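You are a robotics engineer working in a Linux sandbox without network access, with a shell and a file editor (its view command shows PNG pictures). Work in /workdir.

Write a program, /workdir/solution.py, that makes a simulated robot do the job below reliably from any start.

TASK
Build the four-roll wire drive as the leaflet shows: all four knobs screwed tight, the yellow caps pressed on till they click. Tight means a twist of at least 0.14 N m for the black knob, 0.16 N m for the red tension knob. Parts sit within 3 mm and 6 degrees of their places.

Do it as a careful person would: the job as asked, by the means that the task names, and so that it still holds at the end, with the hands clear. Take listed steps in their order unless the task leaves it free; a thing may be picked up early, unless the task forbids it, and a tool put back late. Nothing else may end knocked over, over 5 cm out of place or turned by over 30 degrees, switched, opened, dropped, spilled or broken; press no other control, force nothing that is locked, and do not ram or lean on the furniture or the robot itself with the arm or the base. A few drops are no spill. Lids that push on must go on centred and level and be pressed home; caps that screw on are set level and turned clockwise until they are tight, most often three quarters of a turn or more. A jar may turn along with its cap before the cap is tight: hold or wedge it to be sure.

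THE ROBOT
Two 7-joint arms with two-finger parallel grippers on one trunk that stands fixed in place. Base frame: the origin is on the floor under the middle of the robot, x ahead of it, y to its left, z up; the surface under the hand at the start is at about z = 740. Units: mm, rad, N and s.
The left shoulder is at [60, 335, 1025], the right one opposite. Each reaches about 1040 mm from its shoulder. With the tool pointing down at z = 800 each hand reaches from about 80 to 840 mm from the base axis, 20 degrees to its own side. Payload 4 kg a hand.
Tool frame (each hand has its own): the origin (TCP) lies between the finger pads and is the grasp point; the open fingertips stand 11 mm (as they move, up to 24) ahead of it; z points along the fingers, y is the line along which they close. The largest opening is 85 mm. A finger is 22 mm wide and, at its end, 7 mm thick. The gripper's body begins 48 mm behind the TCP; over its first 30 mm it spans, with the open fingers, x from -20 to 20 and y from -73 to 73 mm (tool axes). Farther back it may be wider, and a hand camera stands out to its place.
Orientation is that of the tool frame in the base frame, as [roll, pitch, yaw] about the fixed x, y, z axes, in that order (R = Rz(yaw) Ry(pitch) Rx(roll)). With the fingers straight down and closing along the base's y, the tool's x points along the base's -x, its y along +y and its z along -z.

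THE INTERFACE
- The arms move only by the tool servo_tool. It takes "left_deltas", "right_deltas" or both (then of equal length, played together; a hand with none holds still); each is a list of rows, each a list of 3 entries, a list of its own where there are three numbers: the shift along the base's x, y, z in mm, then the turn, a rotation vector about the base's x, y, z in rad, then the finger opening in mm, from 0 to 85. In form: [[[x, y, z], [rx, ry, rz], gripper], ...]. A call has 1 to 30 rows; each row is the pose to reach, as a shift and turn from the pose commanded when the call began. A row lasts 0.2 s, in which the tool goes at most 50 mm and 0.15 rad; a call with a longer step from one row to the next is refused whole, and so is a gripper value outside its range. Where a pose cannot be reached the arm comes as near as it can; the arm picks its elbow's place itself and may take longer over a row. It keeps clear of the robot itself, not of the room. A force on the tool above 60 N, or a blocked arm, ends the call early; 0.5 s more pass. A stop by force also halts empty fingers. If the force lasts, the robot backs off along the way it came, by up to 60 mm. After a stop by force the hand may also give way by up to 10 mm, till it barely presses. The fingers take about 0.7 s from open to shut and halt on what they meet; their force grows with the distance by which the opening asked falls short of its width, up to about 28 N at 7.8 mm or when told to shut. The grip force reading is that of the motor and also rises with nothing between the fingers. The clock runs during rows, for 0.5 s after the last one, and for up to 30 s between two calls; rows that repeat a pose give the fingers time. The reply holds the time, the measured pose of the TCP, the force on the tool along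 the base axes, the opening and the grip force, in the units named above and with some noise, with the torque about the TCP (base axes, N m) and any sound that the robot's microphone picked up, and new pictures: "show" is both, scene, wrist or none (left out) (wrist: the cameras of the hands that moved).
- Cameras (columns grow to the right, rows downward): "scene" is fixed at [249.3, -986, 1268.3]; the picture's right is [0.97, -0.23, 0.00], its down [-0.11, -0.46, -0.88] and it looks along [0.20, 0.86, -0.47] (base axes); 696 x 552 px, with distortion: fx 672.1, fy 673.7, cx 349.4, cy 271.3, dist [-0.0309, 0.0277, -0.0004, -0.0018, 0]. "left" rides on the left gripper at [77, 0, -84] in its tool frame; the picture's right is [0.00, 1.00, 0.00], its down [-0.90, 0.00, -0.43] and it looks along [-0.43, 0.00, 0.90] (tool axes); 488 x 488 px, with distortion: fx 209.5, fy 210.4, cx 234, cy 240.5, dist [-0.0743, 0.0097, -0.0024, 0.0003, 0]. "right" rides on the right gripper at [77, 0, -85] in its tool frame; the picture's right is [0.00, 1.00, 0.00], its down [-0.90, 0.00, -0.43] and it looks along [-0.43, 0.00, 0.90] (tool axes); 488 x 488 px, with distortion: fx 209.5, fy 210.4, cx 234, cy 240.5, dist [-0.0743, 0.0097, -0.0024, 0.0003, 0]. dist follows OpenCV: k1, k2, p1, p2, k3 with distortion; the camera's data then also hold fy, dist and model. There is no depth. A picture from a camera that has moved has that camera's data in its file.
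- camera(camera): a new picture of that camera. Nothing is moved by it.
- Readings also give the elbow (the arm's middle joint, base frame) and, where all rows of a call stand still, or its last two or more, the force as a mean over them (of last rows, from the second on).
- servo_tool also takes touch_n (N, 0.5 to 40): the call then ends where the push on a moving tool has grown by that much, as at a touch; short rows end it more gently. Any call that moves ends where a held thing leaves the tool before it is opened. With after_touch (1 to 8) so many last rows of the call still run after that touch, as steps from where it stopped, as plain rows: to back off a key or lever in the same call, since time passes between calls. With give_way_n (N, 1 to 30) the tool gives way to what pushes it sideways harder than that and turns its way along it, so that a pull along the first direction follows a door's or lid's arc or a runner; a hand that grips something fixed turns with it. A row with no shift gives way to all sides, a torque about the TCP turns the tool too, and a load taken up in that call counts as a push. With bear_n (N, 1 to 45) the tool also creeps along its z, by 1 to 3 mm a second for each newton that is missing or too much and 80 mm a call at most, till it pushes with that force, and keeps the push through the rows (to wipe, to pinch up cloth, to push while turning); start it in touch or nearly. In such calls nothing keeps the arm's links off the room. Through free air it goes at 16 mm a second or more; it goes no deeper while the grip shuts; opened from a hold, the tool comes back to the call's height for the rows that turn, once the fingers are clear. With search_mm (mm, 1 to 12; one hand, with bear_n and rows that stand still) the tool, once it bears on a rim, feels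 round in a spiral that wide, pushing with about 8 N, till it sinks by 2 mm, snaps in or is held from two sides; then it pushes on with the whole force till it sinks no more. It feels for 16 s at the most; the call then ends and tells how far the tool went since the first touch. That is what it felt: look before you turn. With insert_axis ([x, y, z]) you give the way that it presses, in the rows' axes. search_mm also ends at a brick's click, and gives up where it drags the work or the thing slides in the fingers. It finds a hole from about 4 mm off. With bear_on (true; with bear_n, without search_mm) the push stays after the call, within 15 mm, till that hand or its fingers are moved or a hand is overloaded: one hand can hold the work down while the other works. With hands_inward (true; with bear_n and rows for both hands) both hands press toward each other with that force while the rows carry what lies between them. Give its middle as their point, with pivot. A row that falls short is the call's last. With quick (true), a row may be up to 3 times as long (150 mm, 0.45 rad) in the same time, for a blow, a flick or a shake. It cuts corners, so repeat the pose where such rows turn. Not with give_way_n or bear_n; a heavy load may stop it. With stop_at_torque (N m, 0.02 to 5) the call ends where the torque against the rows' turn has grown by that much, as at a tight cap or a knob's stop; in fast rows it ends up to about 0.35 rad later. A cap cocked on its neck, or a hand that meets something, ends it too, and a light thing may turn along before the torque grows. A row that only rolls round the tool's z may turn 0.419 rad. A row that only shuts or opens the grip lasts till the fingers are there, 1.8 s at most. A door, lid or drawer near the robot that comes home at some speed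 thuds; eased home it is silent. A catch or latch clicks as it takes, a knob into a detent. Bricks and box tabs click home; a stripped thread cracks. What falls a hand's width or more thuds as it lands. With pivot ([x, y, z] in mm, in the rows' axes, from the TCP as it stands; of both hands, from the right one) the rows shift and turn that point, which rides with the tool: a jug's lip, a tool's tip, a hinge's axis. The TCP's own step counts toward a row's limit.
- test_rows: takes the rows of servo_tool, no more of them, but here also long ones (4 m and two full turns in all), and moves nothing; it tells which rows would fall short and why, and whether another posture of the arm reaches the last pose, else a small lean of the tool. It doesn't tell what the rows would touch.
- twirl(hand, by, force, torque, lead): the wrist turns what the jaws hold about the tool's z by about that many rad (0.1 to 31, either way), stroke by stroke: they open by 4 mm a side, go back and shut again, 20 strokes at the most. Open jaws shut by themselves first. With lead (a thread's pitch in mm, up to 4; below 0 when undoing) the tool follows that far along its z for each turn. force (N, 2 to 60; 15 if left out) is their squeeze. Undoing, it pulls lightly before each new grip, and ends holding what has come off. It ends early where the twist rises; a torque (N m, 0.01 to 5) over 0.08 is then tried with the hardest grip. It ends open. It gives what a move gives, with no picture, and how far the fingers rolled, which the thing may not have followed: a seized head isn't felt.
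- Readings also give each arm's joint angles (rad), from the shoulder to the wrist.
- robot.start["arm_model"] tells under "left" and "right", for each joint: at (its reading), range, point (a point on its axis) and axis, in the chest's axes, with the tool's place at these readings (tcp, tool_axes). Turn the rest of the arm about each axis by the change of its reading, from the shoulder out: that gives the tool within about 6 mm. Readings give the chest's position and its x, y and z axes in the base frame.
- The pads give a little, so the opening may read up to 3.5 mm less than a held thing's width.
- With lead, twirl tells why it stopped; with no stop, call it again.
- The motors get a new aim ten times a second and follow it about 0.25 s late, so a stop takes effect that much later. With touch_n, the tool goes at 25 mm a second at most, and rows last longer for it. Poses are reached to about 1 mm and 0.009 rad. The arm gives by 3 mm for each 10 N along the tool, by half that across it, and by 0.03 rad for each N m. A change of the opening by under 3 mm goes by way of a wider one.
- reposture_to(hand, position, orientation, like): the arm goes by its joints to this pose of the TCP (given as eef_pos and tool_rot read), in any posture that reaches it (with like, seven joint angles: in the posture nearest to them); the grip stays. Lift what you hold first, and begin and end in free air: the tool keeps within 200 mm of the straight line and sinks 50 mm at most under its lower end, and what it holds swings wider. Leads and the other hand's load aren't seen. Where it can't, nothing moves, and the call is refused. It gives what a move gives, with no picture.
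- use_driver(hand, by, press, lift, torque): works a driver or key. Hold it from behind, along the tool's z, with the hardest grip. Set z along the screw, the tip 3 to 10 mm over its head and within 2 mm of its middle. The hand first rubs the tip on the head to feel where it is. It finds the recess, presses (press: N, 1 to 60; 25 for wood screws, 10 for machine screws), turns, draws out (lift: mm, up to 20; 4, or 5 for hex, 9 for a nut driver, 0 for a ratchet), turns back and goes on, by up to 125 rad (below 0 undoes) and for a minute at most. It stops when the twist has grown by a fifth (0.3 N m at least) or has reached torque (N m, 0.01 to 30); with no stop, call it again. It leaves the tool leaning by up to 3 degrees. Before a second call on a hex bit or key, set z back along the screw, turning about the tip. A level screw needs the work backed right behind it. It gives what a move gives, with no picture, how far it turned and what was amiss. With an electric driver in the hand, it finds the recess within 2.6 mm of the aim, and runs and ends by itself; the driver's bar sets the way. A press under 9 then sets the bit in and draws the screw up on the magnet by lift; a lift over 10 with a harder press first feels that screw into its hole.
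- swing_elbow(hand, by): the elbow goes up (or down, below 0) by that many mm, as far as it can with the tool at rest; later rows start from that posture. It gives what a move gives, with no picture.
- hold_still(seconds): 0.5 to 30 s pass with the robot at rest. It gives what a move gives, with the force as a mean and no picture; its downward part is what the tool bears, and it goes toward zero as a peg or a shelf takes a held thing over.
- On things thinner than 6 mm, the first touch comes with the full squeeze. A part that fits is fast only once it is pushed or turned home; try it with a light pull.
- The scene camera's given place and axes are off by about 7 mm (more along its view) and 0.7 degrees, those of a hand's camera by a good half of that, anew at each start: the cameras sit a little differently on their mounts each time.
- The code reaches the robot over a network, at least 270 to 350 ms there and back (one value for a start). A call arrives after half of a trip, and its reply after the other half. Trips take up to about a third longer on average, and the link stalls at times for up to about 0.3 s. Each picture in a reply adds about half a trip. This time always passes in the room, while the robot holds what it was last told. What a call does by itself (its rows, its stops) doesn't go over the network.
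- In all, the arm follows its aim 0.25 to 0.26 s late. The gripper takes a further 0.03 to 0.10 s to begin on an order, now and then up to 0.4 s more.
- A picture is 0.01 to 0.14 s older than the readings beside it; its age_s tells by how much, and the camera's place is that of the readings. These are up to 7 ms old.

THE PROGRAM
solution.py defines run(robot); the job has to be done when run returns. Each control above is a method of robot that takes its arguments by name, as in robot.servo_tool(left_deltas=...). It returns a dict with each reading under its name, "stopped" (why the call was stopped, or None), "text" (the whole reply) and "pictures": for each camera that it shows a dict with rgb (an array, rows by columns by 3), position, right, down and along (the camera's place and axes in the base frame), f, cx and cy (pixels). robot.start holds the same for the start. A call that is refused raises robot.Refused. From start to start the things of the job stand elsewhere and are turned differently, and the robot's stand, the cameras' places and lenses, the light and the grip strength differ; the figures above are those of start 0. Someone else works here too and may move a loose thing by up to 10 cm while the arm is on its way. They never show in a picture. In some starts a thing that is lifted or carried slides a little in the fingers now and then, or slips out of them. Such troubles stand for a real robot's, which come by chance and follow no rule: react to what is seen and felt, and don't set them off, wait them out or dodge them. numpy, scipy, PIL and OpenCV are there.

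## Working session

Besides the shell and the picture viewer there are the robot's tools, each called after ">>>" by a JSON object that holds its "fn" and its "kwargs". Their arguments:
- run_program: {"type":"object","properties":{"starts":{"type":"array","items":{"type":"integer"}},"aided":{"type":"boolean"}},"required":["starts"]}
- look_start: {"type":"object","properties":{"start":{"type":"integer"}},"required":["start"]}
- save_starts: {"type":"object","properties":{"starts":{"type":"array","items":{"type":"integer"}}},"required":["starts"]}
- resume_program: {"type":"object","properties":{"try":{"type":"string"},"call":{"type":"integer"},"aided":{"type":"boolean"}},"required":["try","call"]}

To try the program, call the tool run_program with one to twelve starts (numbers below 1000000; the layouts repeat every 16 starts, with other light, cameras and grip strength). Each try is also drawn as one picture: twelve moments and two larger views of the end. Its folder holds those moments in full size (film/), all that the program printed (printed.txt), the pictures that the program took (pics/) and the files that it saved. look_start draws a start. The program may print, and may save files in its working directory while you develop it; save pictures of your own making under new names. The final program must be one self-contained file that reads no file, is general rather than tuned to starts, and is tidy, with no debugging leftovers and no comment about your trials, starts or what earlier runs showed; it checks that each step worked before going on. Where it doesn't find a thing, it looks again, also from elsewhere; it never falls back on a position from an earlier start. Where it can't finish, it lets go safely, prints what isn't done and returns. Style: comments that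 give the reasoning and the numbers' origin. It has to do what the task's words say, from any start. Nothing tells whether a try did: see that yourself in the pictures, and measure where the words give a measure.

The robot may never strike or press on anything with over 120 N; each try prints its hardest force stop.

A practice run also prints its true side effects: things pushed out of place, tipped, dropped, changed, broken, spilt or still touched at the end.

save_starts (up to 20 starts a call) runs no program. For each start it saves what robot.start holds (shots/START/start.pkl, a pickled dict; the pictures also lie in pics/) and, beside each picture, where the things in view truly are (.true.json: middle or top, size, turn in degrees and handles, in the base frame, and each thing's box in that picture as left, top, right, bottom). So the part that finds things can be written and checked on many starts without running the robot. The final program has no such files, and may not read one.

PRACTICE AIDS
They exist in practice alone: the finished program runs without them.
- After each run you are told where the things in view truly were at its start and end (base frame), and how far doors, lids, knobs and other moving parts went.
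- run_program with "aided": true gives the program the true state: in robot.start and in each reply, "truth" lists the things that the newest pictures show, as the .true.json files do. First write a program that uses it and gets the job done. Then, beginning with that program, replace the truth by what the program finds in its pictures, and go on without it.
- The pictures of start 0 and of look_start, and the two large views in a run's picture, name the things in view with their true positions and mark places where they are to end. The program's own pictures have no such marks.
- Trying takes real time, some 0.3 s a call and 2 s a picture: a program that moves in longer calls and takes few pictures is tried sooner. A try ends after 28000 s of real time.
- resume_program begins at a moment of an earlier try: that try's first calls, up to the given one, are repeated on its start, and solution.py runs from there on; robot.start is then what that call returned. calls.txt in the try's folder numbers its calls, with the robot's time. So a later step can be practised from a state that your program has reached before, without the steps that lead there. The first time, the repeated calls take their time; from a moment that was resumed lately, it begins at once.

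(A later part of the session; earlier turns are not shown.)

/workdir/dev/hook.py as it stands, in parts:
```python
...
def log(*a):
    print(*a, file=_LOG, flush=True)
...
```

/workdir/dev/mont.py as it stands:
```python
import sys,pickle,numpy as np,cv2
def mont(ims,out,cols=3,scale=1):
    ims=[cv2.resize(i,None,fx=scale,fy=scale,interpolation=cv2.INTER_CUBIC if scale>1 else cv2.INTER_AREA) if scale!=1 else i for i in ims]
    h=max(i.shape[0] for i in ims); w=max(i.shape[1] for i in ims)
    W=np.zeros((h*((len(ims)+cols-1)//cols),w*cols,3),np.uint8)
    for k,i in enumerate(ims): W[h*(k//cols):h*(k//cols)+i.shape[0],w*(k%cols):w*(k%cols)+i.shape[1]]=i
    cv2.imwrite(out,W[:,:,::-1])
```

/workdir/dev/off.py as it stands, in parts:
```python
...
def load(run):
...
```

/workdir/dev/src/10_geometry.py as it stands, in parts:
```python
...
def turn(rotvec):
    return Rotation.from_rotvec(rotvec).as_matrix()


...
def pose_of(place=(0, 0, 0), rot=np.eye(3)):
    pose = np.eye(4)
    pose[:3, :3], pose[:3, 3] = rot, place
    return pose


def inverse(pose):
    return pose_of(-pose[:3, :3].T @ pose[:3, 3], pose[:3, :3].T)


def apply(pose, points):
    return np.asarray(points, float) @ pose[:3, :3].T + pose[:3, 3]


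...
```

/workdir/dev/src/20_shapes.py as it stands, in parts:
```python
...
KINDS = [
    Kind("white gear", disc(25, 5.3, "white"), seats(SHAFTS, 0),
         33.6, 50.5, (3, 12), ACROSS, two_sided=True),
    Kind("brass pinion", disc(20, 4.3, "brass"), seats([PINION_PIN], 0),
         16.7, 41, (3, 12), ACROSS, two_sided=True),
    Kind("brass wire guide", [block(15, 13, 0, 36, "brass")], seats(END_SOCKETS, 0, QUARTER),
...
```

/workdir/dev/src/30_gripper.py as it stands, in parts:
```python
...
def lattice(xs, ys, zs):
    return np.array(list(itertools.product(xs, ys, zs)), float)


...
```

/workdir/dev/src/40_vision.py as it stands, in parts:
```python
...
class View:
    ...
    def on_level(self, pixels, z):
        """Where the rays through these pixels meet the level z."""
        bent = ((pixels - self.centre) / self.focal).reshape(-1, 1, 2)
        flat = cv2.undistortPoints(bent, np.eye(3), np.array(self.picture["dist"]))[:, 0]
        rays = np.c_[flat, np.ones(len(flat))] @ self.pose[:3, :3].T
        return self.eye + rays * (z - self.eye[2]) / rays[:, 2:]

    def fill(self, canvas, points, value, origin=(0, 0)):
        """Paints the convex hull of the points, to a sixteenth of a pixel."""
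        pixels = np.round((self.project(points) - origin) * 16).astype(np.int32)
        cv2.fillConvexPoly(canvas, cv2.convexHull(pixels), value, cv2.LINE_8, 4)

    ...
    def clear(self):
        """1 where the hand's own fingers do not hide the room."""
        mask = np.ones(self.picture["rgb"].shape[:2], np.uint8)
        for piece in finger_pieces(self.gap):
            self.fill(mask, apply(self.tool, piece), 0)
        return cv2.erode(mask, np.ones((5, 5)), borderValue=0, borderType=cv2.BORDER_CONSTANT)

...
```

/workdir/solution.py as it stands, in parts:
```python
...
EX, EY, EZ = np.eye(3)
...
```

View /workdir/pics/b.png

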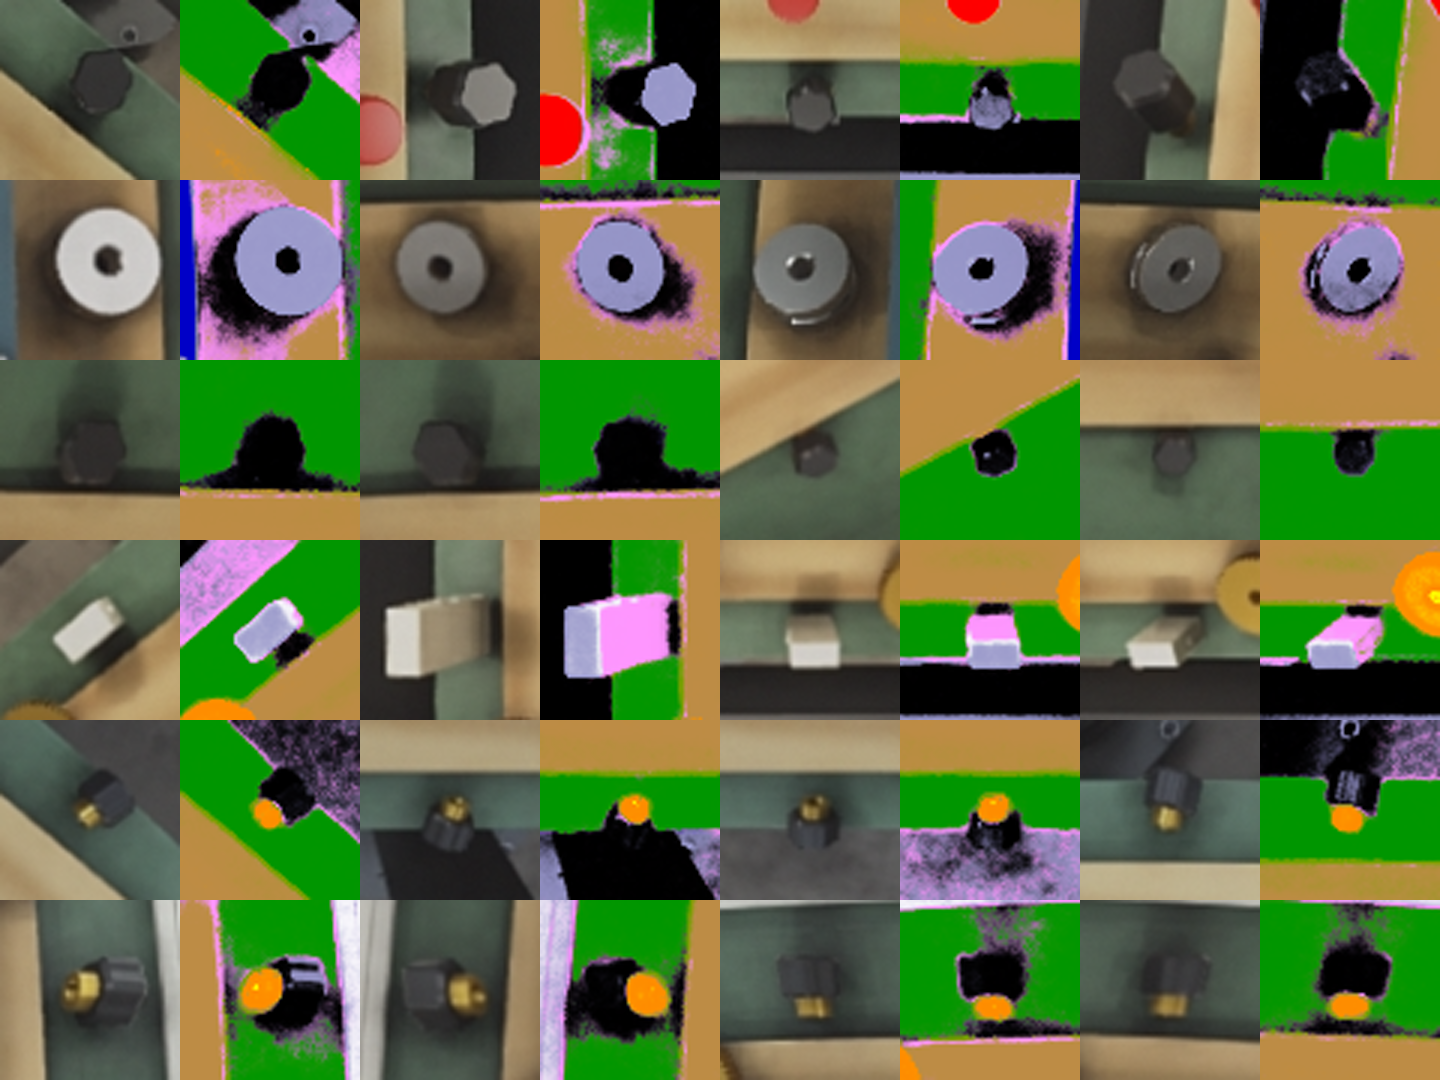

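```bash
cd /workdir/dev && cat > t_col2.py <<'EOF'
from off import *
ims0,M=pickle.load(open('mos.pkl','rb')); D={}
def feat(rgb):
    r,g,b=np.log(rgb+10).T; return np.c_[r-g,g-b-(r-g)/2,g]
found=pickle.load(open('parts.pkl','rb'))
px=np.argwhere(np.ones((488,488)))[:,::-1]
for s in range(12):
    hands,views,truth=load(f'007_start{s}'); P,m=M[s]
    for h,(a,b) in zip(hands,m): h.mount,h.gain=a,b
    for v in views[2:]:
        im=v.picture['rgb']*v.hand.gain; ok=v.clear.copy(); v.fill(ok,apply(P,PLATE_BODY.corners),0)
        for t in truth:
            k=[k for k in KINDS if k.name==t['name']][0]
            T=pose_of(t['centre']-k.middle,turn(EZ*np.radians(t['yaw'])))
            if t['tilt']>1: v.fill(ok,t['centre']+lattice(*[(-1,1)]*3)*np.r_[[max(t['size'])/2]*2,20],0); continue
            m=np.zeros_like(ok); v.fill(m,apply(T,k.solids[0].corners),1); m=cv2.erode(m,np.ones((4,4))); D.setdefault(k.solids[0].colour,[]).append(feat(im[(m&ok)>0]))
            v.fill(ok,apply(T,k.points),0)
        for k,T in found[s]: v.fill(ok,apply(T,KINDS[k].points),0)
        ok=cv2.erode(ok,np.ones((5,5))).ravel()>0; im=im.reshape(-1,3)
        x,y,_=apply(inverse(P),v.on_level(px,750)).T; w=(x>-192)&(x<132)&(abs(y)<387); nw=~((x>-198)&(x<138)&(abs(y)<393))
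        x,y,_=apply(inverse(P),v.on_level(px,740)).T; g=nw&(x>-226)&(x<150)&(abs(y)<460)&~((x>-196)&(x<136)&(abs(y)<391))
        D.setdefault('wood',[]).append(feat(im[ok&w])[::3]); D.setdefault('green',[]).append(feat(im[ok&g]))
for k,f in D.items():
    f=np.vstack(f); D[k]=np.float32(f)
    if k in('red','yellow'): continue
    for lo in np.arange(3.5,5.6,.3):
        q=f[(f[:,2]>lo)&(f[:,2]<lo+.3)]
        if len(q)>300: print(f'{k:6s} g {lo+.15:.2f} n {len(q):8d}',*[np.percentile(q[:,i],[2,16,50,84,98]) for i in range(2)])
EOF
python3 t_col2.py
```

```text
brass  g 3.95 n     1739 [0.24 0.3  0.34 0.39 0.46] [0.16 0.24 0.37 0.68 1.35]
brass  g 4.25 n     6082 [0.16 0.29 0.34 0.38 0.43] [0.23 0.33 0.44 0.59 0.97]
brass  g 4.55 n    17316 [0.18 0.25 0.33 0.37 0.41] [0.35 0.47 0.56 0.65 0.76]
brass  g 4.85 n    30503 [0.17 0.21 0.23 0.31 0.37] [0.43 0.54 0.62 0.66 0.74]
brass  g 5.15 n    29334 [0.05 0.1  0.16 0.2  0.23] [0.3  0.51 0.62 0.67 0.69]
brass  g 5.45 n     7987 [0.   0.02 0.06 0.11 0.13] [0.01 0.27 0.47 0.59 0.66]
white  g 3.95 n      730 [0.03 0.09 0.14 0.17 0.2 ] [0.05 0.09 0.13 0.18 0.23]
white  g 4.25 n     2423 [0.03 0.06 0.1  0.13 0.2 ] [0.05 0.1  0.13 0.15 0.19]
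white  g 4.55 n     6658 [0.02 0.05 0.08 0.12 0.15] [0.08 0.1  0.13 0.15 0.18]
white  g 4.85 n    10537 [0.02 0.04 0.07 0.1  0.14] [0.06 0.09 0.12 0.15 0.18]
white  g 5.15 n    42594 [0.01 0.02 0.04 0.06 0.08] [0.02 0.04 0.07 0.1  0.14]
white  g 5.45 n   100741 [-0.02 -0.01  0.02  0.03  0.05] [0.   0.02 0.06 0.08 0.09]
steel  g 3.65 n     1029 [-0.02  0.07  0.11  0.16  0.2 ] [-0.08 -0.02  0.01  0.04  0.09]
steel  g 3.95 n     1826 [-0.06  0.02  0.09  0.14  0.19] [-0.03 -0.    0.03  0.07  0.12]
steel  g 4.25 n     4128 [-0.04  0.01  0.07  0.14  0.2 ] [-0.02 -0.    0.03  0.08  0.15]
steel  g 4.55 n    10633 [-0.06  0.01  0.09  0.15  0.21] [-0.01  0.01  0.06  0.12  0.17]
steel  g 4.85 n    40249 [-0.02  0.01  0.05  0.1   0.16] [-0.01  0.01  0.03  0.08  0.12]
steel  g 5.15 n    91166 [-0.02 -0.    0.02  0.05  0.08] [-0.02 -0.    0.02  0.03  0.06]
steel  g 5.45 n    50346 [-0.02 -0.01  0.    0.03  0.05] [-0.02  0.    0.02  0.04  0.05]
black  g 3.65 n     4516 [0.03 0.06 0.11 0.16 0.22] [-0.09 -0.05 -0.01  0.04  0.12]
black  g 3.95 n    17771 [0.01 0.05 0.08 0.13 0.21] [-0.07 -0.04 -0.01  0.05  0.13]
black  g 4.25 n    58283 [-0.    0.03  0.05  0.1   0.16] [-0.05 -0.04 -0.02  0.01  0.1 ]
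black  g 4.55 n    11425 [-0.01  0.02  0.04  0.1   0.18] [-0.04 -0.03 -0.01  0.03  0.16]
black  g 4.85 n      780 [-0.01  0.03  0.1   0.16  0.21] [-0.02 -0.01  0.01  0.16  0.22]
wood   g 4.25 n     1432 [0.13 0.17 0.2  0.23 0.27] [0.08 0.13 0.17 0.2  0.24]
wood   g 4.55 n    37272 [0.16 0.18 0.2  0.23 0.26] [0.16 0.19 0.22 0.25 0.28]
wood   g 4.85 n   516282 [0.15 0.17 0.19 0.22 0.25] [0.2  0.22 0.25 0.27 0.3 ]
wood   g 5.15 n  1807606 [0.1  0.12 0.15 0.18 0.2 ] [0.21 0.22 0.24 0.26 0.29]
wood   g 5.45 n    26444 [0.06 0.09 0.11 0.12 0.14] [0.19 0.21 0.23 0.25 0.27]
green  g 3.95 n     2540 [-0.1  -0.07 -0.04 -0.01  0.03] [0.05 0.09 0.13 0.18 0.22]
green  g 4.25 n    49092 [-0.16 -0.13 -0.1  -0.06 -0.02] [0.11 0.15 0.19 0.22 0.25]
green  g 4.55 n   325205 [-0.19 -0.17 -0.14 -0.11 -0.07] [0.18 0.21 0.24 0.26 0.29]
green  g 4.85 n  1076953 [-0.21 -0.19 -0.16 -0.12 -0.08] [0.19 0.22 0.25 0.27 0.29]
green  g 5.15 n    67009 [-0.21 -0.18 -0.15 -0.11 -0.06] [0.16 0.21 0.24 0.26 0.28]
```

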